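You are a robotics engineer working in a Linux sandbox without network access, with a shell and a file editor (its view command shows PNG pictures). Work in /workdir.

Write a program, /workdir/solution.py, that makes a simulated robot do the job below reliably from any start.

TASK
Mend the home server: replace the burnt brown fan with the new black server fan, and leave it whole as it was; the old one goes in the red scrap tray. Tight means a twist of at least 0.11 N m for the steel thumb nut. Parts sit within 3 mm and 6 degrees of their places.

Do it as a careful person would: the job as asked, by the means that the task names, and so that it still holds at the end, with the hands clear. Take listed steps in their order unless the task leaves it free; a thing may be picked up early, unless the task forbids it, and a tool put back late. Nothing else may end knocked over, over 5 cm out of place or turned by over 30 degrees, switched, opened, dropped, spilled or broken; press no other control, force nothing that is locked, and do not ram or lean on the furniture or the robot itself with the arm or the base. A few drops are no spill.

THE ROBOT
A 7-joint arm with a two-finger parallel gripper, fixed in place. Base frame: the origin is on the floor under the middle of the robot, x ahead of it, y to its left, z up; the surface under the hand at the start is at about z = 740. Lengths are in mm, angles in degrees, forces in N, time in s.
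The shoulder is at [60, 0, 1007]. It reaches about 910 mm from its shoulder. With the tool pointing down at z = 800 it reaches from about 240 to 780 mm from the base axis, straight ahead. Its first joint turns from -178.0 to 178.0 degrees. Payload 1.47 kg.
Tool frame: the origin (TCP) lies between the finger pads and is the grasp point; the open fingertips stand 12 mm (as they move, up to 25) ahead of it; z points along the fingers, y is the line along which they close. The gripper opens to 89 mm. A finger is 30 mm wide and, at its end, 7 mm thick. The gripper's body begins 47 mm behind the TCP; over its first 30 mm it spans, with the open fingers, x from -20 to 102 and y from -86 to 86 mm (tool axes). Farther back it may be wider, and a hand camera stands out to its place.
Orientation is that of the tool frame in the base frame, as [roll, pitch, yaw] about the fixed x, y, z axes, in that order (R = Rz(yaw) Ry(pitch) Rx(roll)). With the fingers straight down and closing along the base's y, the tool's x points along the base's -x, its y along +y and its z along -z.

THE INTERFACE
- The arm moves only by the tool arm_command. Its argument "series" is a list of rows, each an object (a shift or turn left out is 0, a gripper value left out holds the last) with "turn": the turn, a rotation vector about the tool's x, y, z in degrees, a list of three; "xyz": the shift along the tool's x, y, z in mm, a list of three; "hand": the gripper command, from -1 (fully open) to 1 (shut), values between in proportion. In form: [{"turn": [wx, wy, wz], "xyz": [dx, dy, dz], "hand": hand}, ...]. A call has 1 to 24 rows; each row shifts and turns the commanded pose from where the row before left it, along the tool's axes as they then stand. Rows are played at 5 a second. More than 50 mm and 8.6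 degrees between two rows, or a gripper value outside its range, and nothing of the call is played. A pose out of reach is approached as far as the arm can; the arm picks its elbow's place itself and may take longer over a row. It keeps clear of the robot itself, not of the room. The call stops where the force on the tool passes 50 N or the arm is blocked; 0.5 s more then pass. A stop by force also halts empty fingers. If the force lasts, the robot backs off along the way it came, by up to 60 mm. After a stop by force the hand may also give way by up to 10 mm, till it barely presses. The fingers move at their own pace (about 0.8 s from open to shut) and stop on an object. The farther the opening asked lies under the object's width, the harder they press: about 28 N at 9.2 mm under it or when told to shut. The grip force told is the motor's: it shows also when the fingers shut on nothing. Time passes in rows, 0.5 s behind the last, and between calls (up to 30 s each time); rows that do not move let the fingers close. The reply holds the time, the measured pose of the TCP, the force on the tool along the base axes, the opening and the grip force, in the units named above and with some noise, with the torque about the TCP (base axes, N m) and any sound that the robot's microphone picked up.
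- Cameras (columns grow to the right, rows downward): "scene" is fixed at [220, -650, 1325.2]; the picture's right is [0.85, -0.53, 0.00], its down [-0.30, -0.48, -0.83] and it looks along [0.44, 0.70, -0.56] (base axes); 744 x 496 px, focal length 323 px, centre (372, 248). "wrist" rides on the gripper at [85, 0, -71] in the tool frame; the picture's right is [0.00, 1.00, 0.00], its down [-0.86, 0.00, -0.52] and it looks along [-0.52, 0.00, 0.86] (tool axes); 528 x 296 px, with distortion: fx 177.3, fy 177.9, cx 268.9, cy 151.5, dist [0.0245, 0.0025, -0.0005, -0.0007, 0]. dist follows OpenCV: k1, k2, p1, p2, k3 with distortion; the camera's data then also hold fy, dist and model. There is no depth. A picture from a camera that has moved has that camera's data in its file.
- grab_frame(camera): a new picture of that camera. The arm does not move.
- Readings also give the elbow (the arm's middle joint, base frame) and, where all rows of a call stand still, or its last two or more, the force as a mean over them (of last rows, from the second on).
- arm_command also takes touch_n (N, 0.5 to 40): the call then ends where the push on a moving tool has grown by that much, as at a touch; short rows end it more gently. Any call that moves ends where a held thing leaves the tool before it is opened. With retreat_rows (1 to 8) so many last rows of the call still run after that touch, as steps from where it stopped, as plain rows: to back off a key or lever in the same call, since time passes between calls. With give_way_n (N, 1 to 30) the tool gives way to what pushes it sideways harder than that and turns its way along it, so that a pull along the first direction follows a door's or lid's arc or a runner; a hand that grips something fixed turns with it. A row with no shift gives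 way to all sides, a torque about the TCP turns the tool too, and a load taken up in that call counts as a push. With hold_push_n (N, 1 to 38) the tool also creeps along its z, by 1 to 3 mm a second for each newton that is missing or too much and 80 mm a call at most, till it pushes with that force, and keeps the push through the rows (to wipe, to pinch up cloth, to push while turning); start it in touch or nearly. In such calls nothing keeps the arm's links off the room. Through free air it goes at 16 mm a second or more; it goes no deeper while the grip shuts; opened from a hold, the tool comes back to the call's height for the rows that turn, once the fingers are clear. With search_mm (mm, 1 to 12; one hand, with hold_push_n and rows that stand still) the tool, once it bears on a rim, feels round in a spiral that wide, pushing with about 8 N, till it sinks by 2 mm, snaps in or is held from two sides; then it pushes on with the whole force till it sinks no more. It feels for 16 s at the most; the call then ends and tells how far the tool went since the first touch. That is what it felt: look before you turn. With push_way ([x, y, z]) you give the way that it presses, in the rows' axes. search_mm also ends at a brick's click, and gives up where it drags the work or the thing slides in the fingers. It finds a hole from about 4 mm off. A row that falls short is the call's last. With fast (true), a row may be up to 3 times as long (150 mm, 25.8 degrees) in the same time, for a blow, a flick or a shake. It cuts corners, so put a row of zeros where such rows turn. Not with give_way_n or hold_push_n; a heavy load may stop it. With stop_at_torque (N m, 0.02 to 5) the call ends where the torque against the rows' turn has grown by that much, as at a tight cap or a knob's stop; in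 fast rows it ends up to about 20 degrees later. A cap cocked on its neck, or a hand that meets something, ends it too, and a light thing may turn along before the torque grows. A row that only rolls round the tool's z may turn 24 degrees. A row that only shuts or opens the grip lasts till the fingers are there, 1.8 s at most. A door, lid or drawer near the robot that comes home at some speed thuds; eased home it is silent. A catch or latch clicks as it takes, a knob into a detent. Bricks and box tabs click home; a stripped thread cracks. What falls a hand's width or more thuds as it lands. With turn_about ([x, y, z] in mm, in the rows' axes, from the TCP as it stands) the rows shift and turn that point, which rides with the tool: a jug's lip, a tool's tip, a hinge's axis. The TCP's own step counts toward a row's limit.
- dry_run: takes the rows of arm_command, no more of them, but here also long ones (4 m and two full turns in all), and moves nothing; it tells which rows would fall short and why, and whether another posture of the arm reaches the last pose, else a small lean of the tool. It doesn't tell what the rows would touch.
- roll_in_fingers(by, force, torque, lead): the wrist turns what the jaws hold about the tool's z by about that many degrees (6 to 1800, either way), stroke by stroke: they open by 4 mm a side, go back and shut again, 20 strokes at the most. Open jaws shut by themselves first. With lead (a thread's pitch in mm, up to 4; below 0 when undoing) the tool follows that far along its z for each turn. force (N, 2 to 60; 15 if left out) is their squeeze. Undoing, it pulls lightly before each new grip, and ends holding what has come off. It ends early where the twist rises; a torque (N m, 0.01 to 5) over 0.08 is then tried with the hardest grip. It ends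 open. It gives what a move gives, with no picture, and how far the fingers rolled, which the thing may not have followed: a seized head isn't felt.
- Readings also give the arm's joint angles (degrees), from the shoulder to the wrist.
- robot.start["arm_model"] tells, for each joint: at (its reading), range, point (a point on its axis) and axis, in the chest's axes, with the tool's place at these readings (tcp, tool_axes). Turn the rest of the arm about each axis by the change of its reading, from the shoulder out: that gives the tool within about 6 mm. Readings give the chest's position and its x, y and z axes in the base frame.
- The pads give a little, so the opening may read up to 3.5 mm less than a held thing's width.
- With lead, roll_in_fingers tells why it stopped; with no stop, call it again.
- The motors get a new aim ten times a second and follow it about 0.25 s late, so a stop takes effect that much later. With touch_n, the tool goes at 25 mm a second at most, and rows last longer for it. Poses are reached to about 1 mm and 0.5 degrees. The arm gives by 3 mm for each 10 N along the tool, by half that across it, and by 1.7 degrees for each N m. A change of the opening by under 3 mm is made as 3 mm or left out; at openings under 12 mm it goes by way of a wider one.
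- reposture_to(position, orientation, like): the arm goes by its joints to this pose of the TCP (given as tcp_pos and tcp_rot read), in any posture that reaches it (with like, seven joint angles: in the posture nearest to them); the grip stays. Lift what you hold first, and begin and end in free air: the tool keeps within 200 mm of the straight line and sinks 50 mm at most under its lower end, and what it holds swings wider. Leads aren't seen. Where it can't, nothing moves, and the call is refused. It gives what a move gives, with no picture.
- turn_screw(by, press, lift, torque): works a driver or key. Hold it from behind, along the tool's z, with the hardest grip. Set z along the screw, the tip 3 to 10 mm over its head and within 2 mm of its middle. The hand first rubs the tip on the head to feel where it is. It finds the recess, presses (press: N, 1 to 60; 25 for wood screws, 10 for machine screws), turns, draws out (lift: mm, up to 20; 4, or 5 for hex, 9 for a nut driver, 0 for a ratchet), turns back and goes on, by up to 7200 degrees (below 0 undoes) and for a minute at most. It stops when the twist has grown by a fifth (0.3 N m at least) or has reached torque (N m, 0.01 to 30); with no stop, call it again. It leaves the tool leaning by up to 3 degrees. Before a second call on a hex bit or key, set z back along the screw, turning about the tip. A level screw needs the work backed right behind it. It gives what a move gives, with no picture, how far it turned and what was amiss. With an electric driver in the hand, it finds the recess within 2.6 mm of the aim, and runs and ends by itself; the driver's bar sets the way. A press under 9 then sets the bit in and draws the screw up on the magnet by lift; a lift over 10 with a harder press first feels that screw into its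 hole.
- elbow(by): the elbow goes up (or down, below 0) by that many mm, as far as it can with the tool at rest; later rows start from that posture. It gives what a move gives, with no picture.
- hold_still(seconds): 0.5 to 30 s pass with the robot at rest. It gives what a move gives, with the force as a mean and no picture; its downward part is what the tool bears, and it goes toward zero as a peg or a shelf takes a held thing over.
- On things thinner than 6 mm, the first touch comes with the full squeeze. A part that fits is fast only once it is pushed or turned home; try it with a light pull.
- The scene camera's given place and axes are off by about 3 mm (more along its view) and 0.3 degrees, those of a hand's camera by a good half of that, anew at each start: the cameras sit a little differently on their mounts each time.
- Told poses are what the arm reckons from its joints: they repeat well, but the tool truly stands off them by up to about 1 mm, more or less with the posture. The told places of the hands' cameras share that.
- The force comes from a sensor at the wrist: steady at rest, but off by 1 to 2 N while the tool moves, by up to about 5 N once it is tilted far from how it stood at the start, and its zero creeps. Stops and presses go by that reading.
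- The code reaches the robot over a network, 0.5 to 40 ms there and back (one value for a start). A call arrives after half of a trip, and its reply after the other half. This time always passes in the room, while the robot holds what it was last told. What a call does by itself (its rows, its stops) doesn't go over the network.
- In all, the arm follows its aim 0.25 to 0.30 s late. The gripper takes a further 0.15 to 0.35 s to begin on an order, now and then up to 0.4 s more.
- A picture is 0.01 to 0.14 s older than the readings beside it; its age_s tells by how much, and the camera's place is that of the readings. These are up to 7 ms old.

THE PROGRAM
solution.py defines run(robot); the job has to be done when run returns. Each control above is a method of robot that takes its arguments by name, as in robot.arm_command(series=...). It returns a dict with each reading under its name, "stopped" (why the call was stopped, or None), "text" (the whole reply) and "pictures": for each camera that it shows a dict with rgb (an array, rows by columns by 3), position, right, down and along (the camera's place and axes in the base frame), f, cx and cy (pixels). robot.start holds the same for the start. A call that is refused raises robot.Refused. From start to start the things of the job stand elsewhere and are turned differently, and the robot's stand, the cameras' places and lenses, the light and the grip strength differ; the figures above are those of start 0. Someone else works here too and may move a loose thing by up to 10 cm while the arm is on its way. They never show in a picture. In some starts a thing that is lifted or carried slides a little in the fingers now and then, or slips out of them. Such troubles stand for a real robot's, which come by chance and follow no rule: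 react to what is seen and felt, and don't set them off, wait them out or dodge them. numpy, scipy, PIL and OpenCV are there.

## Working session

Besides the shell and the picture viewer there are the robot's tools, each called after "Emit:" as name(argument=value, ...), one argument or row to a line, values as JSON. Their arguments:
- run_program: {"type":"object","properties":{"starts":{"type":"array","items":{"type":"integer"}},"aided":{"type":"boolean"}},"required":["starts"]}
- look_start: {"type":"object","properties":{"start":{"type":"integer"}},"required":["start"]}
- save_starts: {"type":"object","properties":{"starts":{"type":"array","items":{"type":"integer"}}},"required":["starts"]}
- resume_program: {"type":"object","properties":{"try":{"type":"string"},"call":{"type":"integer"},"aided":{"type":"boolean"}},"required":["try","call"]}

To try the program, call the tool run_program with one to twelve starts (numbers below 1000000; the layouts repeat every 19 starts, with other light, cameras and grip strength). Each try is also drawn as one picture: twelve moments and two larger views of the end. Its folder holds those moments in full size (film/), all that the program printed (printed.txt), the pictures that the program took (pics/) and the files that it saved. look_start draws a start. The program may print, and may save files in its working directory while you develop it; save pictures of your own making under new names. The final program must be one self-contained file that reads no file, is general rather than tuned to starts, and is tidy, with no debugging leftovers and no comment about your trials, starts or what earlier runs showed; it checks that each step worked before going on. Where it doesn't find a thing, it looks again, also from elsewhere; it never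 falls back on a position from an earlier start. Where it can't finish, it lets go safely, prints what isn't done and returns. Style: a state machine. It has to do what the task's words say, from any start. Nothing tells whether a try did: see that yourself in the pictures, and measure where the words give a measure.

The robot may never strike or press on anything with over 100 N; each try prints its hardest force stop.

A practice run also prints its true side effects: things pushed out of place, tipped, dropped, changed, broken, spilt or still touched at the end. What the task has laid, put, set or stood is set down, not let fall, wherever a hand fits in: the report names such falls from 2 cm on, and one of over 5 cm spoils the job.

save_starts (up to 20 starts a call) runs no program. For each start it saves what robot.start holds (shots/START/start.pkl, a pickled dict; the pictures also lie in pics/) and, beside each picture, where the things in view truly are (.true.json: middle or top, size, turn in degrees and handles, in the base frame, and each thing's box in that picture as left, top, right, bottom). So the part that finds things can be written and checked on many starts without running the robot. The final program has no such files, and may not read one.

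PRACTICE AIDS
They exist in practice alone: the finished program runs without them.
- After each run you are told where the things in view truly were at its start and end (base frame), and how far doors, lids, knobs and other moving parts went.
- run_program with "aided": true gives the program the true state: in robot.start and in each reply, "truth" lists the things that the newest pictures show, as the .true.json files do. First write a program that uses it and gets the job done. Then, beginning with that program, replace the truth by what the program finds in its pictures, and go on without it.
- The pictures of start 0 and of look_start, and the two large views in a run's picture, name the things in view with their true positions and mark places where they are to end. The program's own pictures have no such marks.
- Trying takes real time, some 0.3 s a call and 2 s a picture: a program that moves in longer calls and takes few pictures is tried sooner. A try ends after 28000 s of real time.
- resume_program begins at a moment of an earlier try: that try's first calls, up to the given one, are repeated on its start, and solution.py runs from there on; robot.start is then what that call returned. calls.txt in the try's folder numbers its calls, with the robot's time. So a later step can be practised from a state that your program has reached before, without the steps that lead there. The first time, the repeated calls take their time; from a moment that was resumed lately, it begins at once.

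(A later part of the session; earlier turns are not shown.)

View /tmp/v/a.png

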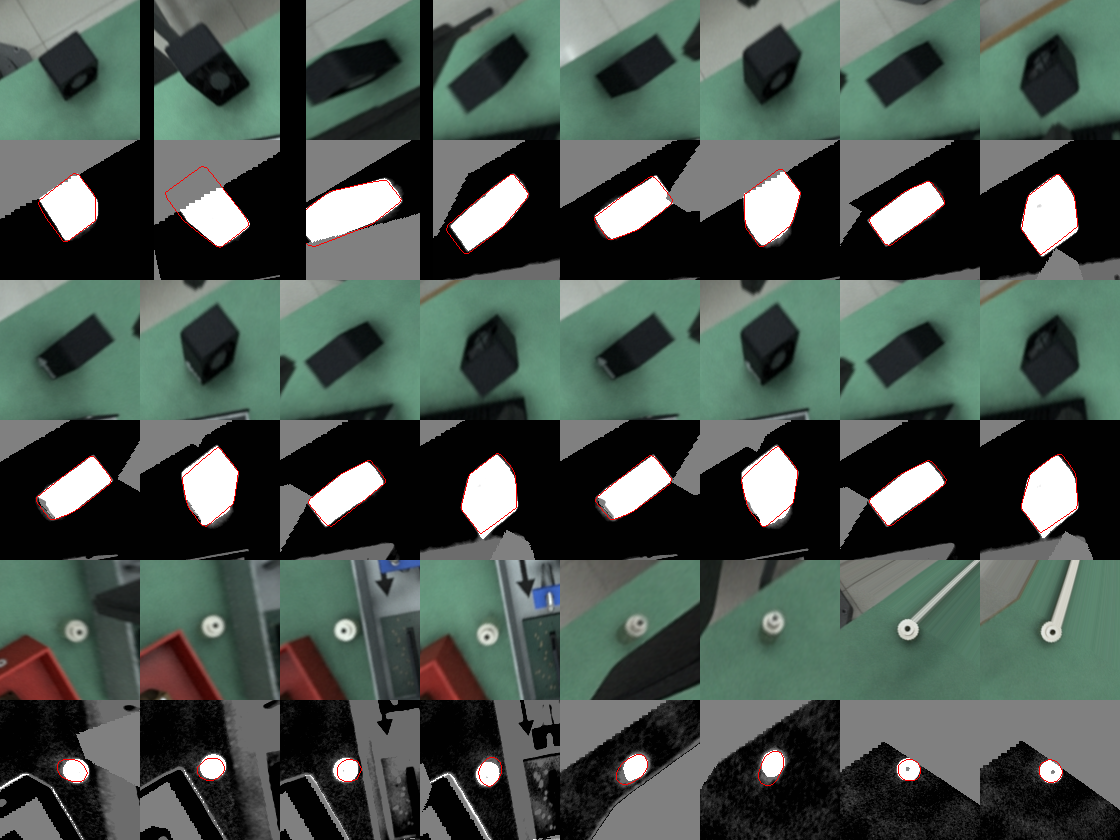

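```bash
cd /workdir; wc -l dev/src/*; cat dev/src/a_head.py dev/src/b_view.py
```

```text
  104 dev/src/a_head.py
  130 dev/src/b_view.py
  166 dev/src/c_find.py
  122 dev/src/d_table.py
  182 dev/src/d_tumble.py
  243 dev/src/e_arm.py
  969 dev/src/f_job.py
 1916 total
"""Replace the burnt fan of the home server: nuts off, bar off, fans swapped, bar on, nuts tight."""
from collections import Counter
from contextlib import suppress
from dataclasses import dataclass, field, replace
from itertools import product

import cv2
import numpy as np
from scipy.optimize import least_squares
from scipy.spatial.transform import Rotation

# The parts, in mm. Heights count from the table.
STUD_SPAN = 180.0
NUT_TOP = 60.5
NUT_HEIGHT = 13.0
NUT_WIDTH = 20.0
NUT_PROFILE = ((2.7, 6.5), (10, 6.5), (10, -3.5), (6, -3.5), (6, -6.5), (2.7, -6.5))
PITCH = 0.8
BAR_SEAT = 45.0
BAR_SIZE = (204.0, 14.0)
BAR_PLATE = 3.0
HANDLE_SIZE = (60.0, 12.0)
HANDLE_TOP = 17.0
FAN_SIZE = (40.0, 28.0)
FAN_HEIGHT = 40.0
FAN_SEAT = 5.0
FAN_SLOTS = (-52.0, 0.0, 52.0)
ARROW_OFFSET = 12.4
CASE_SIZE = (264.0, 213.0)
CASE_OFFSET = 21.0
CASE_BLOCKS = (  # u, v, length, width, height
    (0, 21, 264, 213, 5), (-131, 21, 3, 213, 31), (131, 21, 3, 213, 31), (0, -84, 264, 3, 31), (0, 127, 264, 3, 31),
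    (-60, -64, 100, 33, 20), (60, -64, 100, 33, 20), (0, 0, 152, 34, 19), (-90, 0, 11, 11, 61), (90, 0, 11, 11, 61),
    (-77, 88, 37, 60, 26), (0, 89, 56, 49, 28), (102, 86, 49, 81, 26))
TRAY_SIZE = (120.0, 100.0)
TRAY_FLOOR = 4.0
TRAY_RIM = 28.0
TALL = 260.0

# The hand.
FULL_OPENING = 88.8
FINGER_TIP = 25.0
FINGER_WIDTH = 30.0
STRONG_LEAN = 30.0
UP = np.array([0.0, 0.0, 1.0])


# ---------------------------------------------------------------- geometry

def wrap(angle, period=360.0):
    return (angle + period / 2) % period - period / 2


def heading(vector):
    return float(np.degrees(np.arctan2(vector[1], vector[0])))


def towards(angle):
    return np.array([np.cos(np.radians(angle)), np.sin(np.radians(angle))])


def at(point, z):
    return np.array([point[0], point[1], z], float)


def unit(vector):
    return vector / np.linalg.norm(vector)


def distance(a, b):
    return float(np.hypot(a[0] - b[0], a[1] - b[1]))


def pointing_down(facing, lean=0.0, tilt=0.0):
    """Tool axes: camera side towards `facing`, fingertips swung that way by `lean` and sideways by `tilt` degrees."""
    return Rotation.from_euler('ZYX', (facing, -lean, 180 + tilt), degrees=True).as_matrix()


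class Frame:
    """A place and a direction on the table; u runs along the direction, v to its left."""

    def __init__(self, origin, yaw=0.0):
        self.origin = np.array(origin[:2], float)
        self.yaw = float(yaw)
        self.axes = np.array([towards(yaw), towards(yaw + 90)])

    def point(self, u, v=0.0):
        return self.origin + np.multiply.outer(u, self.axes[0]) + np.multiply.outer(v, self.axes[1])

    def local(self, points):
        return (np.asarray(points)[..., :2] - self.origin) @ self.axes.T

    def moved(self, u, v=0.0, turn=0.0):
        return Frame(self.point(u, v), self.yaw + turn)

    def corners(self, size):
        return self.point(np.array((-1, 1, 1, -1)) * size[0] / 2, np.array((-1, -1, 1, 1)) * size[1] / 2)

    def gap(self, points, size):
        """Distance of the points from a rectangle of this size round the origin."""
        outside = np.maximum(np.abs(self.local(points)) - np.divide(size, 2), 0)
        return np.linalg.norm(outside, axis=-1)


# ---------------------------------------------------------------- pictures

class View:
    """A picture and its camera; `mount` is the camera's turn and shift away from its told place."""

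    def __init__(self, picture, mount=np.zeros(6)):
        self.picture = picture
        self.rgb = np.asarray(picture['rgb'])
        self.focal = np.array([picture['f'], picture.get('fy', picture['f'])], float)
        self.centre = np.array([picture['cx'], picture['cy']], float)
        self.lens = np.array(picture.get('dist', np.zeros(5)), float)
        self.clear = np.ones(self.rgb.shape[:2], np.uint8)
        self.remount(mount)

    def remount(self, mount):
        told = np.array([self.picture['right'], self.picture['down'], self.picture['along']], float)
        self.axes = Rotation.from_rotvec(mount[:3], degrees=True).as_matrix() @ told
        self.position = np.asarray(self.picture['position'], float) + mount[3:] @ told

    def project(self, points):
        seen = (np.asarray(points, float) - self.position) @ self.axes.T
        depth = np.maximum(seen[..., 2], 1.0)
        x, y = seen[..., 0] / depth, seen[..., 1] / depth
        k1, k2, p1, p2, k3 = self.lens
        r = np.minimum(x * x + y * y, 9.0)
        gain = 1 + r * (k1 + r * (k2 + r * k3))
        bent = np.stack([x * gain + 2 * p1 * x * y + p2 * (r + 2 * x * x),
                         y * gain + 2 * p2 * x * y + p1 * (r + 2 * y * y)], -1)
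        return np.clip(bent * self.focal + self.centre, -5000, 5000)

    def hide(self, corners):
        """Leaves out the part of the picture that a convex body covers."""
        outline = cv2.convexHull(np.round(self.project(corners)).astype(np.int32))
        cv2.fillConvexPoly(self.clear, outline, 0)

    def hide_fingers(self, tcp, axes, opening):
        pad, tip = opening / 2, finger_tip(opening)
        for side in (-1, 1):
            finger = [(x, side * y, z) for x in (-17, 17)
                      for y, z in ((pad - 1, tip + 2), (pad + 10, tip + 2), (pad - 1, -20), (pad + 20, -20))]
            link = [(x, side * y, z) for x in (-20, 20)
                    for y, z in ((pad, tip - 38), (pad + 26, tip - 38), (min(pad, 20), -50), (pad + 52, -50))]
            self.hide(tcp + np.array(finger) @ axes.T)
            self.hide(tcp + np.array(link) @ axes.T)
        self.hide(tcp + np.array([(x, y, z) for x in (-20, 22) for y in (-86, 86) for z in (-44, -70)]) @ axes.T)


def finger_tip(opening):
    """How far the fingertips stand ahead of the TCP."""
    return float(np.interp(opening, (28, 45, 60, 89), (FINGER_TIP, 23.5, 21, 12)))


class Plan:
    """What a view shows of a level plane, as seen from straight above; columns run along u, rows along v."""

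    def __init__(self, view, frame, z, half, step):
        self.frame, self.z, self.step, self.camera = frame, z, step, view.position
        self.middle = np.round(np.broadcast_to(half, 2) / step).astype(int)
        self.u, self.v = np.meshgrid(*[np.arange(-n, n + 1) * step for n in self.middle])
        self.xy = frame.point(self.u, self.v)
        pixels = view.project(np.dstack([self.xy, np.full(self.u.shape, z)])).astype(np.float32)
        self.rgb = cv2.remap(view.rgb, pixels, None, cv2.INTER_CUBIC,
                             borderMode=cv2.BORDER_REPLICATE).astype(np.float32)
        self.seen = cv2.remap(view.clear, pixels, None, cv2.INTER_NEAREST) > 0
        self.grey = self.rgb.mean(axis=2)

    def point(self, column, row):
        return self.frame.point((column - self.middle[0]) * self.step, (row - self.middle[1]) * self.step)

    def cells(self, points):
        """Column and row at which points of any height show."""
        stretch = (self.camera[2] - self.z) / (self.camera[2] - points[..., 2:])
        return self.frame.local(self.camera + (points - self.camera) * stretch) / self.step + self.middle

    def read(self, image, points):
        """The image's values where a table of points shows."""
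        return cv2.remap(image.astype(np.float32), self.cells(points).astype(np.float32), None, cv2.INTER_LINEAR)

    def ring_mean(self, image, inner, outer):
        n = int(outer / self.step) + 1
        radius = np.hypot(*np.mgrid[-n:n + 1, -n:n + 1]) * self.step
        ring = np.clip(np.minimum(radius - inner, outer - radius) / self.step + 0.5, 0, 1)
        return cv2.filter2D(image.astype(np.float32), -1, (ring / ring.sum()).astype(np.float32))


def peak(score):
    """Column and row of the highest score, finer than a pixel, and that score."""
    row, column = np.unravel_index(np.argmax(score[1:-1, 1:-1]), np.subtract(score.shape, 2))
    near = score[row:row + 3, column:column + 3]
    shifts = [np.clip((a - c) / min(2 * (a - 2 * b + c), -1e-9), -0.5, 0.5) for a, b, c in (near[1], near[:, 1])]
    return column + 1 + shifts[0], row + 1 + shifts[1], float(near[1, 1])


def find_nut(view, guess, z, within):
    """The middle of a nut's top face near the guess: an even, colourless disc round a dark hole."""
    step = 0.4 if within < 25 else 0.8
    plan = Plan(view, Frame(guess), z, within + 15, step)
    face = plan.ring_mean(plan.grey, 4.2, 8.2)
    unevenness = np.sqrt(np.maximum(plan.ring_mean(plan.grey ** 2, 4.2, 8.2) - face ** 2, 0))
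    hole = face - plan.ring_mean(plan.grey, -1, 3.0)
    outline = np.sqrt(np.maximum(plan.ring_mean(plan.grey ** 2, 11.5, 14) + face ** 2
                                 - 2 * face * plan.ring_mean(plan.grey, 11.5, 14), 0))
    tint = plan.ring_mean(np.ptp(plan.rgb, axis=2), 4.2, 8.2)
    score = hole / (unevenness + 0.03 * face + 1)
    score *= (outline > 0.1 * face) & (tint < 0.33 * face) & (plan.ring_mean(plan.seen, -1, 7) > 0.99)
    score *= np.hypot(plan.u, plan.v) <= within
    column, row, best = peak(score)
    if best < 1.2:
        return None
    close = distance_map(plan, column, row) < 2.0
    column, row, _ = peak(cv2.GaussianBlur(hole, (0, 0), 0.8 / step) * close)
    return plan.point(column, row)


def distance_map(plan, column, row):
    return np.hypot(plan.u - (column - plan.middle[0]) * plan.step, plan.v - (row - plan.middle[1]) * plan.step)


def calibrate(sightings, bar, z):
    """Fits the hand camera's mount and the bar's frame to sightings (picture, side, pixel) of the two nuts."""
    def misfit(values):
        frame = bar.moved(*values[6:])
        errors = [View(picture, values[:6]).project(at(frame.point(side * STUD_SPAN / 2), z)) - pixel
                  for picture, side, pixel in sightings]
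        return np.concatenate([np.ravel(errors) / 0.4, values[:3] / 0.3, values[3:6] / (2, 2, 4)])

    fit = least_squares(misfit, np.zeros(9), loss='soft_l1', f_scale=2.0)
    return fit.x[:6], bar.moved(*fit.x[6:]), 0.4 * float(np.median(np.abs(fit.fun[:-6])))
```

```bash
cd /workdir; cat dev/src/c_find.py dev/src/d_table.py
```

```text
def blueness(rgb):
    red, green, blue = np.moveaxis(rgb, -1, 0)
    return np.clip((blue - np.maximum(red, 0.4 * red + 0.6 * green)) / (blue + 25) / 0.4 - 0.25, 0, 1)


def redness(rgb):
    red, green, blue = np.moveaxis(rgb, -1, 0)
    return np.clip((red - np.maximum(green, blue)) / (red + 15) / 0.25 - 0.8, 0, 1)


def brownness(rgb):
    red, green, blue = np.moveaxis(rgb, -1, 0)
    return np.clip((red - blue) / (red + blue + 15) / 0.05 - 1.5, 0, 1) * (red > green) * (redness(rgb) < 0.5)


def greyness(rgb):
    return np.clip(4 - np.ptp(rgb, axis=-1) / (rgb.mean(axis=-1) + 10) / 0.085, 0, 1)


def box(u, v, length, width):
    """Signed distance from a rectangle's outline, below zero inside."""
    return np.maximum(np.abs(u) - length / 2, np.abs(v) - width / 2)


def arrow_shape(u, v):
    across = np.abs(u - ARROW_OFFSET)
    shaft = box(across, v + 4.8, 4.2, 18.0)
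    head = np.maximum(2.7 - v, 0.86 * across + 0.51 * (v - 13.4))
    return np.minimum(shaft, head), box(u - 2, v, 36, 27) < 0


def bar_shape(u, v):
    hole = 3.25 - np.hypot(np.abs(u) - STUD_SPAN / 2, v)
    return np.maximum(box(u, v, *BAR_SIZE), hole), (box(u, v, *BAR_SIZE) < 9) & (np.abs(u) > 20)


def bar_hole_shape(u, v):
    return np.maximum(np.abs(v) - BAR_SIZE[1] / 2, 3.25 - np.hypot(u, v)), box(u, v, 14, 12) < 0


def clamped_bar_shape(u, v):
    return box(u, v, STUD_SPAN - NUT_WIDTH, BAR_SIZE[1] + 2), box(u, v, 290, 70) < 0


def tray_shape(u, v):
    return box(u, v, *TRAY_SIZE), box(u, v, *TRAY_SIZE) < 25


def match(plan, image, shape, radius, turns, faint, allowed=True):
    """Where a shape, bright on dark, fits the image best: its frame and the correlation.

    `shape` gives the signed distance from its outline and the part of the plane that counts;
    a contrast as low as `faint` is marked down."""
    n = int(radius / plan.step)
    grid = np.dstack(np.meshgrid(*[np.arange(-n, n + 1) * plan.step] * 2))
    seen = plan.seen.astype(np.float32)
    image = (image * seen).astype(np.float32)

    def total(values, weights):
        return cv2.filter2D(values, -1, weights.astype(np.float32), borderType=cv2.BORDER_CONSTANT)

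    best, best_score = None, -1.0
    for turn in turns:
        outline, counts = shape(*np.moveaxis(Frame((0, 0), turn).local(grid), -1, 0))
        weight = counts / counts.sum()
        drawn = np.clip(0.5 - outline / (2 * plan.step), 0, 1)
        share = np.maximum(total(seen, weight), 0.05)
        mean, drawn_mean = total(image, weight) / share, total(seen, weight * drawn) / share
        spread = np.maximum(total(image ** 2, weight) / share - mean ** 2, 0)
        full_spread = np.sum(weight * drawn ** 2) - np.sum(weight * drawn) ** 2
        drawn_spread = np.maximum(total(seen, weight * drawn ** 2) / share - drawn_mean ** 2, 0.6 * full_spread)
        joint = total(image, weight * drawn) / share - mean * drawn_mean
        score = joint / np.sqrt((spread + faint ** 2) * drawn_spread) * np.minimum(share / 0.6, 1) * allowed
        column, row, top = peak(score)
        if top > best_score:
            best, best_score = Frame(plan.point(column, row), plan.frame.yaw + turn), top
    return best, best_score


def find_shape(view, guess, z, within, turn_range, shape, radius, paint, faint, steps):
    """Matches a shape near a guessed frame, first roughly and then finely."""
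    turn_step = min(np.degrees(2.5 * steps[0] / radius), 9.0)
    for step in steps:
        plan = Plan(view, guess, z, within + radius, step)
        turns = np.arange(-(turn_range // turn_step), turn_range // turn_step + 1) * turn_step
        guess, score = match(plan, paint(plan.rgb), shape, radius, turns, faint, np.hypot(plan.u, plan.v) <= within)
        within, turn_range, turn_step = 3 * step, min(turn_range, turn_step), turn_step / 5
    return guess, score


def brightness(rgb):
    return rgb.mean(axis=2)


def find_fan(view, guess, z, within, turn_range=180):
    """A fan by the white arrow on its top; the arrow points along the frame's v."""
    frame, score = find_shape(view, guess, z, within, turn_range, arrow_shape, 26, brightness, 10, (1.0, 0.4))
    top = Plan(view, frame.moved(-4), z, (9, 10), 1.0).grey
    arrow = Plan(view, frame.moved(ARROW_OFFSET), z, (1, 8), 1.0).grey
    return frame if score > 0.68 and arrow.mean() > 2 * top.mean() else None


def find_bar(view, guess, z, within, turn_range=90):
    frame, score = find_shape(view, guess, z, within, turn_range, bar_shape, 114, blueness, 0.1, (2.0, 0.7))
    return frame if score > 0.7 else None


def find_tray(view, guess, z, within):
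    frame, score = find_shape(view, guess, z, within, 90, tray_shape, 115, redness, 0.1, (5.0, 2.5))
    return frame if score > 0.7 else None


def find_clamped_bars(view, around, z, within, count):
    """The likeliest places of a blue bar between two nuts, best first, each with its score."""
    plan = Plan(view, Frame(around), z, within + 150, 5.0)
    allowed = np.hypot(plan.u, plan.v) <= within
    found = []
    for _ in range(count):
        rough, score = match(plan, blueness(plan.rgb), clamped_bar_shape, 150, range(-90, 90, 6), 0.05, allowed)
        if score < 0.45:
            break
        allowed &= rough.gap(plan.xy, (0, 0)) > 100
        found.append(find_shape(view, rough, z, 12, 6, clamped_bar_shape, 150, blueness, 0.05, (2.0,)))
    return sorted(found, key=lambda entry: -entry[1])


def texture(plan):
    """The fine pattern of a plan, free of its lighting."""
    fine, broad = (cv2.GaussianBlur(plan.grey, (0, 0), width / plan.step) for width in (1.2 * plan.step, 8))
    return (fine - broad) / (broad + 20) * cv2.erode(plan.seen.astype(np.uint8), np.ones((9, 9)))


class Likeness:
    """The server's looks from one pose of the hand, by which it is found again as its parts come and go."""

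    def __init__(self, view, frame, z):
        self.z = z
        self.patterns = {}
        for step in (2.5, 1.0):
            plan = Plan(view, frame, z, (135, 130), step)
            lasting = (box(plan.u, plan.v - CASE_OFFSET, *CASE_SIZE) < -4) & (np.abs(plan.v) > 24)
            self.patterns[step] = (texture(plan) * lasting).astype(np.float32)

    def best(self, view, guess, step, within, turns):
        pattern = self.patterns[step]
        found = []
        for turn in turns:
            plan = Plan(view, guess.moved(0, 0, turn), self.z, np.add((135, 130), within), step)
            image = texture(plan).astype(np.float32)
            energy = cv2.matchTemplate(image ** 2, (pattern != 0).astype(np.float32), cv2.TM_CCORR)
            score = cv2.matchTemplate(image, pattern, cv2.TM_CCORR) / np.sqrt((energy + 1) * np.sum(pattern ** 2))
            column, row, top = peak(score)
            found.append((top, plan.point(column + pattern.shape[1] // 2, row + pattern.shape[0] // 2)))
        scores = np.array([top for top, _ in found])
        index, _, top = peak(np.tile(np.pad(scores, 1, 'reflect'), (3, 1)))
        return Frame(found[int(scores.argmax())][1], guess.yaw + np.interp(index - 1, range(len(turns)), turns)), top

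    def find(self, view, guess):
        """The bar's frame as the view shows it, or None."""
        frame, score = self.best(view, guess, 1.0, 6, np.arange(-1.5, 1.6, 0.5))
        if score < 0.7:
            rough, _ = self.best(view, guess, 2.5, 130, np.arange(-40, 41, 2.5))
            frame, score = self.best(view, rough, 1.0, 8, np.arange(-2.5, 2.6, 0.5))
        return frame if score > 0.3 else None


# ---------------------------------------------------------------- the table

def case_gap(server, points):
    return server.moved(0, CASE_OFFSET).gap(points, CASE_SIZE)


def commonest(colours):
    """The colour that most of the samples share, whatever their shade."""
    colours = colours[::len(colours) // 1000 + 1] + 1
    hues = colours / colours.sum(axis=1, keepdims=True)
    alike = np.linalg.norm(hues[:, None] - hues, axis=2) < 0.02
    return np.median(colours[alike[alike.sum(axis=1).argmax()]], axis=0)


def opened(mask, size):
    return cv2.morphologyEx(mask.astype(np.uint8), cv2.MORPH_OPEN,
                            cv2.getStructuringElement(cv2.MORPH_ELLIPSE, (size, size)))


class Table:
    """A map of the table round the server: where it is bare, and where something tall stands on it."""
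    STEP = 3.0

    def __init__(self, views, server, z):
        self.z, self.server, self.views = z, server, views
        self.plans = [Plan(view, Frame(server.origin), z, 600, self.STEP) for view in views]
        self.xy = self.plans[0].xy
        gap = case_gap(server, self.xy)
        beside = (gap > 30) & (gap < 110) & (np.abs(server.local(self.xy)[..., 1]) < 90)
        self.colour = commonest(np.concatenate([plan.rgb[beside & plan.seen & (redness(plan.rgb) < 0.2)]
                                                for plan in self.plans]))
        bare = np.any([self.shows_bare(plan) for plan in self.plans], axis=0) & (gap > 3)
        _, labels, stats, _ = cv2.connectedComponentsWithStats(opened(bare, 3))
        self.bare = (labels > 0) & (stats[labels, cv2.CC_STAT_AREA] * self.STEP ** 2 > 8000)
        top = np.zeros(self.bare.shape, np.uint8)
        cv2.fillConvexPoly(top, cv2.convexHull(cv2.findNonZero(self.bare.astype(np.uint8))), 1)
        self.top = top > 0
        red = np.any([redness(plan.rgb) > 0.5 for plan in self.plans], axis=0)
        self.tall = opened(self.top & ~self.bare & ~red & (gap > 25), 25) > 0

    def shows_bare(self, plan):
        smooth = cv2.GaussianBlur(plan.rgb, (0, 0), 1.0) + 1
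        light = smooth.sum(axis=2)
        hue = self.colour / self.colour.sum()
        tolerance = np.clip(0.45 * np.linalg.norm(hue - 1 / 3), 0.02, 0.045)
        same = np.linalg.norm(smooth / light[..., None] - hue, axis=2) < tolerance
        return plan.seen & same & (light > 0.4 * self.colour.sum())

    def darkness(self, rgb):
        return np.clip((0.55 - brightness(rgb) / self.colour.mean()) / 0.15, 0, 1)

    def room(self, free):
        return cv2.distanceTransform(free.astype(np.uint8), cv2.DIST_L2, 5) * self.STEP

    def read(self, image, points):
        return look_up(image, self.plans[0].frame.local(points) / self.STEP + self.plans[0].middle)

    def patches(self, paint, size):
        """Middles of the patches of some paint that lie on the table outside the server, likeliest first."""
        found = []
        where = self.top & ~self.tall & (case_gap(self.server, self.xy) > 5)
        for plan in self.plans:
            bare = self.shows_bare(plan)
            around = plan.ring_mean(bare | (redness(plan.rgb) > 0.5), size + 10, size + 25)
            score = plan.ring_mean(paint(plan.rgb) * (where & plan.seen & ~bare), -1, size / 2) * np.minimum(around, 0.6)
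            for _ in range(4):
                column, row, top = peak(score)
                if top > 0.1:
                    found.append((top, plan.point(column, row)))
                score[distance_map(plan, column, row) < size + 20] = 0
        places = []
        for _, point in sorted(found, key=lambda entry: -entry[0]):
            if all(distance(point, other) > 45 for other in places):
                places.append(point)
        return places


def look_up(image, cells):
    cells = np.clip(np.round(cells).astype(int), 0, np.subtract(image.shape[::-1], 1))
    return image[cells[..., 1], cells[..., 0]]


def hand_outline(opening):
    """Points on the outside of the fingers, the gripper, its camera and the wrist, in the tool's axes."""
    pad, tip = opening / 2, finger_tip(opening)
    half = [(x, y, tip - back) for x in np.linspace(-0.5, 0.5, 7) * FINGER_WIDTH
            for back in (0, 5, 10, 15, 21, 28, 38, 46, 54, 62)
            for y in (pad, pad + np.interp(back, (0, 22, 38, 62), (7, 10, 24, 44)))]
    half += [(x, y, -47) for x in range(-20, 103, 10) for y in np.linspace(0, 50 if x > 20 else pad + 46, 7)]
    half += [(*(towards(angle) * (45, 66)), z) for z in range(-67, -180, -11) for angle in range(0, 181, 12)]
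    half += [(*(125 * towards(angle)), -250) for angle in range(0, 181, 30)]
    return np.concatenate([half, np.multiply(half, (1, -1, 1))])


class Relief:
    """The heights of all that is known to stand on the table; blocks are (frame, size, height)."""
    FINE = 2

    def __init__(self, table, blocks):
        self.z, self.step = table.z, table.STEP / self.FINE
        self.corner = table.xy[0, 0]
        self.heights = TALL * np.kron(table.tall, np.ones((self.FINE, self.FINE))).astype(np.float32)
        for frame, size, height in sorted(blocks, key=lambda block: block[2]):
            cells = (frame.corners(np.add(size, 1)) - self.corner) / self.step
            cv2.fillConvexPoly(self.heights, np.round(cells).astype(np.int32), float(height))

    def height(self, points):
        return look_up(self.heights, (points[..., :2] - self.corner) / self.step)

    def clearance(self, points):
        """How high the lowest of some points stays over what is under it."""
        return np.min(points[..., 2] - self.z - self.height(points), axis=-1)

    def veil(self, plan):
        """The level at which each line of sight of a plan meets something."""
        veil = np.zeros(plan.grey.shape, np.float32)
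        for height in np.arange(3, 63, 3):
            shrink = (plan.camera[2] - self.z - height) / (plan.camera[2] - plan.z)
            veil[self.height(plan.camera[:2] + (plan.xy - plan.camera[:2]) * shrink) >= height] = height
        return self.z + veil
```

```bash
cd /workdir; cat dev/src/d_tumble.py dev/src/e_arm.py
```

```text
# ---------------------------------------------------------------- parts that have fallen

@dataclass
class Skin:
    """Points all over a part, counted from its middle, each with its outward normal and the area it stands for."""
    points: np.ndarray
    normals: np.ndarray
    areas: np.ndarray
    polished: bool = False

    @classmethod
    def of_blocks(cls, *blocks):
        rows = []
        for size, level in blocks:
            for axis, normal in enumerate(np.eye(3)):
                counts = [1 if other == axis else int(np.ceil(size[other] / 5)) for other in range(3)]
                grid = np.stack(np.meshgrid(*[(np.arange(n) + 0.5) / n - 0.5 for n in counts]), -1).reshape(-1, 3)
                area = np.prod(size) / size[axis] / len(grid)
                rows += [((point + side * normal / 2) * size + level * UP, side * normal, area)
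                         for point in grid for side in (-1, 1)]
        return cls(*map(np.array, zip(*rows)))

    @classmethod
    def of_turned_steel(cls, profile):
        """The profile is a chain of (radius, level) from the top down."""
        spokes = [np.array([at(towards(angle), 0), UP]) for angle in range(0, 360, 12)]
        rows = []
        for start, run in zip(profile, np.diff(profile, axis=0)):
            length = np.linalg.norm(run)
            count = int(np.ceil(length / 2))
            for point in start + np.outer(np.arange(count) + 0.5, run) / count:
                area = 2 * np.pi * point[0] * length / count / len(spokes)
                rows += [(point @ spoke, (-run[1], run[0]) @ spoke / length, area) for spoke in spokes]
        return cls(*map(np.array, zip(*rows)), polished=True)

    def shown(self, turns, rays):
        """For many turns of the part, the area that each point shows along the rays to a camera.

        Polished steel shows only where it mirrors the room above; elsewhere it looks like the table."""
        rays = rays / np.linalg.norm(rays, axis=1, keepdims=True)
        facing = np.einsum('pj,pjk->pk', rays, turns) @ self.normals.T
        shown = np.maximum(facing, 0) * self.areas
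        if self.polished:
            mirrored = 2 * facing * (turns[:, 2] @ self.normals.T) - rays[:, 2:]
            shown *= np.clip(0.5 + mirrored / 0.4, 0, 1)
        return shown


@dataclass
class Body:
    """A part's middle and its own axes, however it lies."""
    centre: np.ndarray
    axes: np.ndarray

    def points(self, skin):
        return self.centre + skin.points @ self.axes.T


def changed(plan, earlier):
    """Where a plan differs from an earlier one of the same place by more than light and a small shift explain."""
    now, before = (cv2.GaussianBlur(each.rgb, (0, 0), 0.7) for each in (plan, earlier))
    both = plan.seen & earlier.seen
    before *= np.median((plan.grey[both] + 1) / (earlier.grey[both] + 1))
    near = np.ones((3, 3), np.uint8)
    excess = np.maximum(now - cv2.dilate(before, near), cv2.erode(before, near) - now).max(axis=2)
    return np.clip(excess / (0.1 * brightness(before) + 5) - 1, 0, 1) * both


class Sight:
    """What one plan says for (1) and against (-1) a part showing at each of its places."""

    def __init__(self, plan, painted, foreign, veil):
        self.plan, self.veil = plan, veil
        self.evidence = (foreign * painted - (1 - foreign) * (1 - 0.85 * painted)) * plan.seen

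    def read(self, points, blur=0.0):
        evidence = cv2.GaussianBlur(self.evidence, (0, 0), blur / self.plan.step) if blur else self.evidence
        return self.plan.read(evidence, points) * (points[..., 2] > self.plan.read(self.veil, points) - 5)


def agreement(sights, skin, centres, turns, scale=1.0):
    """For many poses of a part: the evidence within its outlines in all sights, and the area of those outlines."""
    points = centres[:, None] + scale * skin.points @ turns.transpose(0, 2, 1)
    evidence = area = 0
    for sight in sights:
        shown = skin.shown(turns, sight.plan.camera - centres) * scale ** 2
        evidence, area = evidence + (sight.read(points) * shown).sum(axis=1), area + shown.sum(axis=1)
    return evidence, area


def fit_body(sights, skin, start):
    """The pose near a point in which a part's outlines best cover the evidence, by climbing from many guesses."""
    random = np.random.default_rng(0)
    extent = skin.points.max(axis=0)
    lever = np.sqrt(extent @ extent - extent ** 2)
    turns = Rotation.random(1500, random).as_matrix()
    centres = start + random.normal(0, 2, (1500, 3))
    best = np.argsort(-agreement(sights, skin, centres, turns)[0])[:20]
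    centres, turns = centres[best], turns[best]
    for stride in np.geomspace(6, 0.4, 30):
        steps = random.normal(0, stride, (20, 16, 6)) * (random.random((20, 16, 6)) < 0.5)
        steps[:, 0] = 0
        steps = steps.reshape(-1, 6)
        centres, turns = np.repeat(centres, 16, axis=0), np.repeat(turns, 16, axis=0)
        centres += np.einsum('pjk,pk->pj', turns, steps[:, :3] * np.maximum(extent / 25, 0.6))
        turns = turns @ Rotation.from_rotvec(steps[:, 3:] / lever).as_matrix()
        scores = agreement(sights, skin, centres, turns)[0].reshape(20, 16)
        best = np.arange(20) * 16 + scores.argmax(axis=1)
        centres, turns = centres[best], turns[best]
    best = scores.max(axis=1).argmax()
    return Body(centres[best], turns[best])


def find_body(sights, skin, xy, levels):
    """A part in any pose over the given places and levels, alone in its patch of evidence; or None."""
    extent = skin.points.max(axis=0)
    grid = np.stack([np.column_stack([xy, np.full(len(xy), level)]) for level in levels])
    core, around = (np.mean([sight.read(grid, width * extent.min()) for sight in sights], axis=0).ravel()
                    for width in (0.5, 1.5))
    score = core - np.maximum(around, 0) / 2
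    grid = grid.reshape(-1, 3)
    for _ in range(4):
        if score.max() < 0.15:
            break
        near = np.linalg.norm(grid - grid[score.argmax()], axis=1) < 2 * extent.max() + 5
        body = fit_body(sights, skin, np.average(grid[near], 0, np.maximum(score[near] - score.max() / 2, 0)))
        (evidence, area), (enlarged, _) = (agreement(sights, skin, body.centre[None], body.axes[None], scale)
                                           for scale in (1, 1.6))
        if evidence > 0.25 * area and enlarged < 1.25 * evidence:
            return body
        score[near] = 0
    return None


def gleam(sight, centre):
    """How much whiter than its surroundings the thing at a point is, scaled to a norm of one."""
    plan = sight.plan
    white, radius = plan.rgb.min(axis=2), distance_map(plan, *plan.cells(centre))
    image = np.maximum(white - np.median(white[(radius > 16) & (radius < 24)]), 0) * (radius < 20) * (sight.evidence > 0)
    image = np.minimum(image, np.median(image[radius < 7]) + 1)
    return (image / (np.linalg.norm(image) + 1)).astype(np.float32)


def likely_gleam(plan, body, skin):
    """How a polished body would gleam in a plan, round its middle."""
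    offsets = plan.cells(body.points(skin)) - plan.cells(body.centre)
    columns, rows = np.exp(-(offsets.T[..., None] - np.arange(-18, 19)) ** 2 / 2)
    image = np.minimum(rows.T * skin.shown(body.axes[None], plan.camera - body.centre[None]) @ columns, 3.5)
    return image / np.linalg.norm(image)


def nut_at_rest(sights, skin, body):
    """The nut's body upright, upside down or on its side, whichever gleams most like what the sights show."""
    centres = body.centre + np.mgrid[-4:5, -4:5, -6:7].reshape(3, -1).T
    gleams, fits = [gleam(sight, body.centre) for sight in sights], []
    for angles in [(0, 0), (0, 180), *product(range(0, 360, 10), [90])]:
        rest = Body(body.centre, Rotation.from_euler('ZY', angles, degrees=True).as_matrix())
        scores = sum(sight.plan.read(cv2.filter2D(image, -1, likely_gleam(sight.plan, rest, skin)), centres[None])[0]
                     for sight, image in zip(sights, gleams))
        fits.append((scores.max(), Body(centres[scores.argmax()], rest.axes)))
    return max(fits, key=lambda fit: fit[0])[1]


def arrow_up(sights, body):
    """The fan's body with its third axis through the face that bears the arrow, or else through the least seen one."""
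    along = np.linspace(-9, 9, 7)[:, None] * body.axes[:, 1]
    faces = []
    for turn in (0, 90, 180, 270):
        axes = body.axes @ Rotation.from_euler('y', turn, degrees=True).as_matrix()
        middle = body.centre + FAN_HEIGHT / 2 * axes[:, 2]
        stripes = middle + np.arange(-14, 15, 2)[:, None, None] * axes[:, 0] + along
        shown = [(sight.plan.camera - middle) @ axes[:, 2] / np.linalg.norm(sight.plan.camera - middle)
                 for sight in sights]
        contrasts = []
        for sight, share in zip(sights, shown):
            if share > 0.25 and sight.plan.read(sight.plan.seen, stripes).min() > 0.9:
                shades = sight.plan.read(sight.plan.grey, stripes).mean(axis=1) + 10
                contrasts.append(shades.max() / np.median(shades))
        faces.append((np.mean(contrasts) if contrasts else 1.8 - 0.2 * max(shown), axes))
    return Body(body.centre, max(faces, key=lambda face: face[0])[1])


# ---------------------------------------------------------------- the arm

class Dropped(Exception):
    """The held thing has left the fingers."""


class Failed(Exception):
    """A step did not work; it may be tried again."""


class Hopeless(Exception):
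    """The job cannot be finished."""


@dataclass
class Pose:
    point: np.ndarray
    z: float
    facing: float
    lean: float = 0.0
    tilt: float = 0.0

    @property
    def position(self):
        return at(self.point, self.z)

    @property
    def axes(self):
        return pointing_down(self.facing, self.lean, self.tilt)

    def at_height(self, z):
        return replace(self, z=z)

    def hand(self, opening):
        return self.position + hand_outline(opening) @ self.axes.T


class Arm:
    """Moves in the base frame, by keeping track of the commanded pose that the rows count from."""

    def __init__(self, robot):
        self.robot = robot
        self.reading = robot.start
        self.aim, self.aim_axes = self.position, self.axes
        self.holding = False
        model = robot.start['arm_model']
        joints = np.array(model['point'], float)
        along = np.array(model['tool_axes'], float)[2]
        hand = np.array(model['tcp']) - joints[4]
        self.shoulder = np.array(robot.start['chest position']) + joints[0] @ np.array(robot.start['chest axes'])
        self.links = np.linalg.norm(joints[[3, 4]] - joints[[1, 3]], axis=1)
        self.kink = np.arccos(abs(unit(joints[4] - joints[3]) @ model['axis'][4]))
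        self.hand_length = abs(hand @ along)
        self.hand_offset = np.linalg.norm(np.cross(hand, along))

    @property
    def position(self):
        return np.array(self.reading['tcp_pos'], float)

    @property
    def axes(self):
        return Rotation.from_euler('xyz', self.reading['tcp_rot'], degrees=True).as_matrix()

    @property
    def pose(self):
        """The commanded pose, rid of slight slants."""
        facing, pitch, roll = Rotation.from_matrix(self.aim_axes).as_euler('ZYX', degrees=True)
        lean, tilt = (angle if abs(angle) > 4 else 0.0 for angle in (-pitch, wrap(roll - 180)))
        return Pose(self.aim[:2], self.aim[2], facing, lean, tilt)

    @property
    def opening(self):
        return float(self.reading['grip_width'])

    def bearing(self, point):
        return heading(np.subtract(point[:2], self.shoulder[:2]))

    def radius(self, point):
        return distance(point, self.shoulder)

    def twist(self, point, facing):
        """How far the last joint stands from its middle."""
        return wrap(facing - self.bearing(point))

    def wrist(self, position, axes, forearm=None):
        """The wrist's place from the shoulder, and the way from it to the tool's axis."""
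        along = axes[:, 2]
        flange = position - self.hand_length * along - self.shoulder
        forearm = flange if forearm is None else forearm
        across = unit(forearm - (forearm @ along) * along)
        return flange - self.hand_offset * across, across

    def in_reach(self, position, axes, margin):
        return np.linalg.norm(self.wrist(position, axes)[0]) < self.links.sum() - margin

    def at_ease(self, pose):
        """Whether the wrist is bent, off its limits and away from the body, in the pose and halfway into its slant."""
        upper, lower = self.links
        for share in (1, 0.5):
            axes, forearm = pointing_down(pose.facing, share * pose.lean, share * pose.tilt), None
            for _ in range(4):
                wrist, across = self.wrist(pose.position, axes, forearm)
                stretch = np.linalg.norm(wrist)
                dip = np.arccos(min((stretch ** 2 + lower ** 2 - upper ** 2) / (2 * stretch * lower), 1)) + self.kink
                slope = np.arcsin(wrist[2] / stretch) - dip
                forearm = at(np.cos(slope) * towards(heading(wrist)), np.sin(slope))
            bend, turn = np.degrees(np.arccos(forearm @ axes[:, 2])), heading(across @ axes)
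            if bend < 20 or abs(turn) > 162 or np.hypot(*wrist[:2]) < 270 + abs(pose.lean):
                return False
        return True

    def reaches(self, pose):
        return self.in_reach(pose.position, pose.axes, 8) and self.radius(pose.point) > 300

    def reaches_all_along(self, poses):
        return all(self.in_reach(position, axes, 0) for position, axes in self.way_through(poses, 35))

    def leaning(self, point, heights, facing):
        """The most upright pose that reaches the point at all of these heights, or None."""
        outward = np.sign(np.cos(np.radians(self.twist(point, facing))))
        for lean in (0, 5, 10, 15, 20, 25, 30, 35):
            poses = [Pose(point, z, facing, outward * lean) for z in heights]
            if all(map(self.reaches, poses)) and poses[0].lean > -16:
                return poses[0]
        return None

    def eased(self, pose):
        """The pose without a strong lean; such leans are gone into and out of on the spot."""
        if pose.lean <= STRONG_LEAN:
            return pose
        return self.leaning(pose.point, [pose.z], pose.facing) or pose

    def play(self, way, opening=None, **limits):
        """Plays one call through the given places and axes of the tool; returns whether it was stopped."""
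        start, rows = self.aim, []
        for position, axes in way:
            shift = np.round((position - self.aim) @ self.aim_axes, 1)
            turn = np.round(Rotation.from_matrix(self.aim_axes.T @ axes).as_rotvec(degrees=True), 1)
            rows.append({'xyz': shift.tolist(), 'turn': turn.tolist()})
            self.aim = self.aim + self.aim_axes @ shift
            self.aim_axes = self.aim_axes @ Rotation.from_rotvec(turn, degrees=True).as_matrix()
        if opening is not None:
            rows[0]['hand'] = float(np.clip(1 - 2 * opening / FULL_OPENING, -1, 1))
        self.reading = self.robot.arm_command(series=rows, **limits)
        stopped = bool(self.reading['stopped'])
        line = self.aim - start
        if stopped and 'touch_n' in limits and line @ line > 1:
            self.aim = start + line * np.clip((self.position - start) @ line / (line @ line), 0, 1)
        elif stopped or 'hold_push_n' in limits:
            self.aim, self.aim_axes = self.position, self.axes
        pressing = np.linalg.norm(self.reading['force']) > 2
        if np.linalg.norm(self.aim - self.position) > (5.0 if pressing else 1.8):
            self.aim = self.position
        if Rotation.from_matrix(self.aim_axes.T @ self.axes).magnitude() > np.radians(2.0 if pressing else 0.8):
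            self.aim_axes = self.axes
        if self.holding and (self.opening < 7 or 'left the tool' in str(self.reading['stopped'])):
            self.holding = False
            raise Dropped
        if 'blocked' in str(self.reading['stopped']):
            raise Failed('the arm is blocked')
        return stopped

    def way_through(self, poses, step):
        way, position, axes = [], self.aim, self.aim_axes
        for pose in poses:
            swing = (self.twist(pose.point, pose.facing) - self.twist(position, heading(axes[:, 1]) + 90)
                     + wrap(self.bearing(pose.point) - self.bearing(position)))
            swing = np.radians(swing) * UP
            tilt = (Rotation.from_rotvec(-swing) * Rotation.from_matrix(pose.axes @ axes.T)).as_rotvec()
            shift = pose.position - position
            turn = np.degrees(np.linalg.norm(swing) + np.linalg.norm(tilt))
            count = int(max(np.linalg.norm(shift) / step, turn / 8.2) + 0.98)
            for share in np.arange(1, count + 1) / count:
                turned = Rotation.from_rotvec(swing * share) * Rotation.from_rotvec(tilt * share)
                way.append((position + shift * share, turned.as_matrix() @ axes))
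            position, axes = pose.position, pose.axes
        return way + [(position, axes)]

    def move(self, *poses, step=35.0, opening=None):
        """Goes through free air by way of the poses."""
        for _ in range(2):
            way = self.way_through(poses, step)
            while way:
                count = 20 if 24 < len(way) < 28 else 24
                rows, way = way[:count], way[count:]
                before = (self.aim, self.aim_axes)
                if self.play(rows, opening):
                    raise Failed('the arm was stopped on its way: %s' % self.reading['stopped'])
                if np.linalg.norm(self.reading['force']) > 10:
                    self.play([before, *rows][-2:-6:-1])
                    raise Failed('the hand met something on its way')
            if np.linalg.norm(self.position - poses[-1].position) < 1.8:
                return
            poses = poses[-1:]
        if np.linalg.norm(self.position - poses[-1].position) > 4:
            raise Failed('a pose is out of reach')

    def feel(self, z, force, step=1.5):
        """Goes straight down or up to a height; returns whether a touch of that force came first."""
        heights = np.linspace(self.aim[2], z, int(abs(z - self.aim[2]) / step) + 2)[1:]
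        way = [(at(self.aim, height), self.aim_axes) for height in heights]
        return any(self.play(way[first:first + 24], touch_n=force) for first in range(0, len(way), 24))

    def feel_in(self, force):
        """Searches round the place of a touch till the held part sinks in."""
        self.play([(self.aim, self.aim_axes)] * 4, hold_push_n=force, search_mm=4)

    def roll(self, angle, sink=0.0, per_row=23.5, **limits):
        """Turns about the tool's axis, clockwise from above; returns whether a limit stopped it."""
        count = int(abs(angle) / per_row) + 1
        return self.play([(self.aim + sink * share * self.aim_axes[:, 2],
                           self.aim_axes @ Rotation.from_euler('z', angle * share, degrees=True).as_matrix())
                          for share in np.arange(1, count + 1) / count], **limits)

    def weight(self):
        """The downward pull on the tool at rest."""
        self.reading = self.robot.hold_still(seconds=0.5)
        return -float(self.reading['force'][2])

    def set_fingers(self, opening):
        self.holding = False
        self.play([(self.aim, self.aim_axes)], opening)

    def grip(self, width, light=False):
        """Shuts on a thing of this width; returns whether that is what the fingers met."""
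        self.set_fingers(width - 6 if light else 0)
        return width - 4 < self.opening < width + 2

    def contorted(self):
        """Whether the wrist has flipped over, or the elbow hangs far to one side and cannot be lifted."""
        if abs(self.reading['joint angles'][2]) > 45:
            self.reading = self.robot.elbow(by=100)
        _, _, upper_arm, _, forearm, wrist, _ = self.reading['joint angles']
        return abs(upper_arm) > 70 or abs(forearm) > 90 or wrist < 0

    def unwind(self, pose):
        """Goes by the joints to a pose high in free air, in the plain posture with the elbow up."""
        like = [self.bearing(pose.point), 0, 0, 90, 0, 90, -self.twist(pose.point, pose.facing)]
        orientation = Rotation.from_matrix(pose.axes).as_euler('xyz', degrees=True)
        self.reading = self.robot.reposture_to(position=pose.position.tolist(), orientation=orientation.tolist(), like=like)
        self.aim, self.aim_axes = pose.position, pose.axes
```

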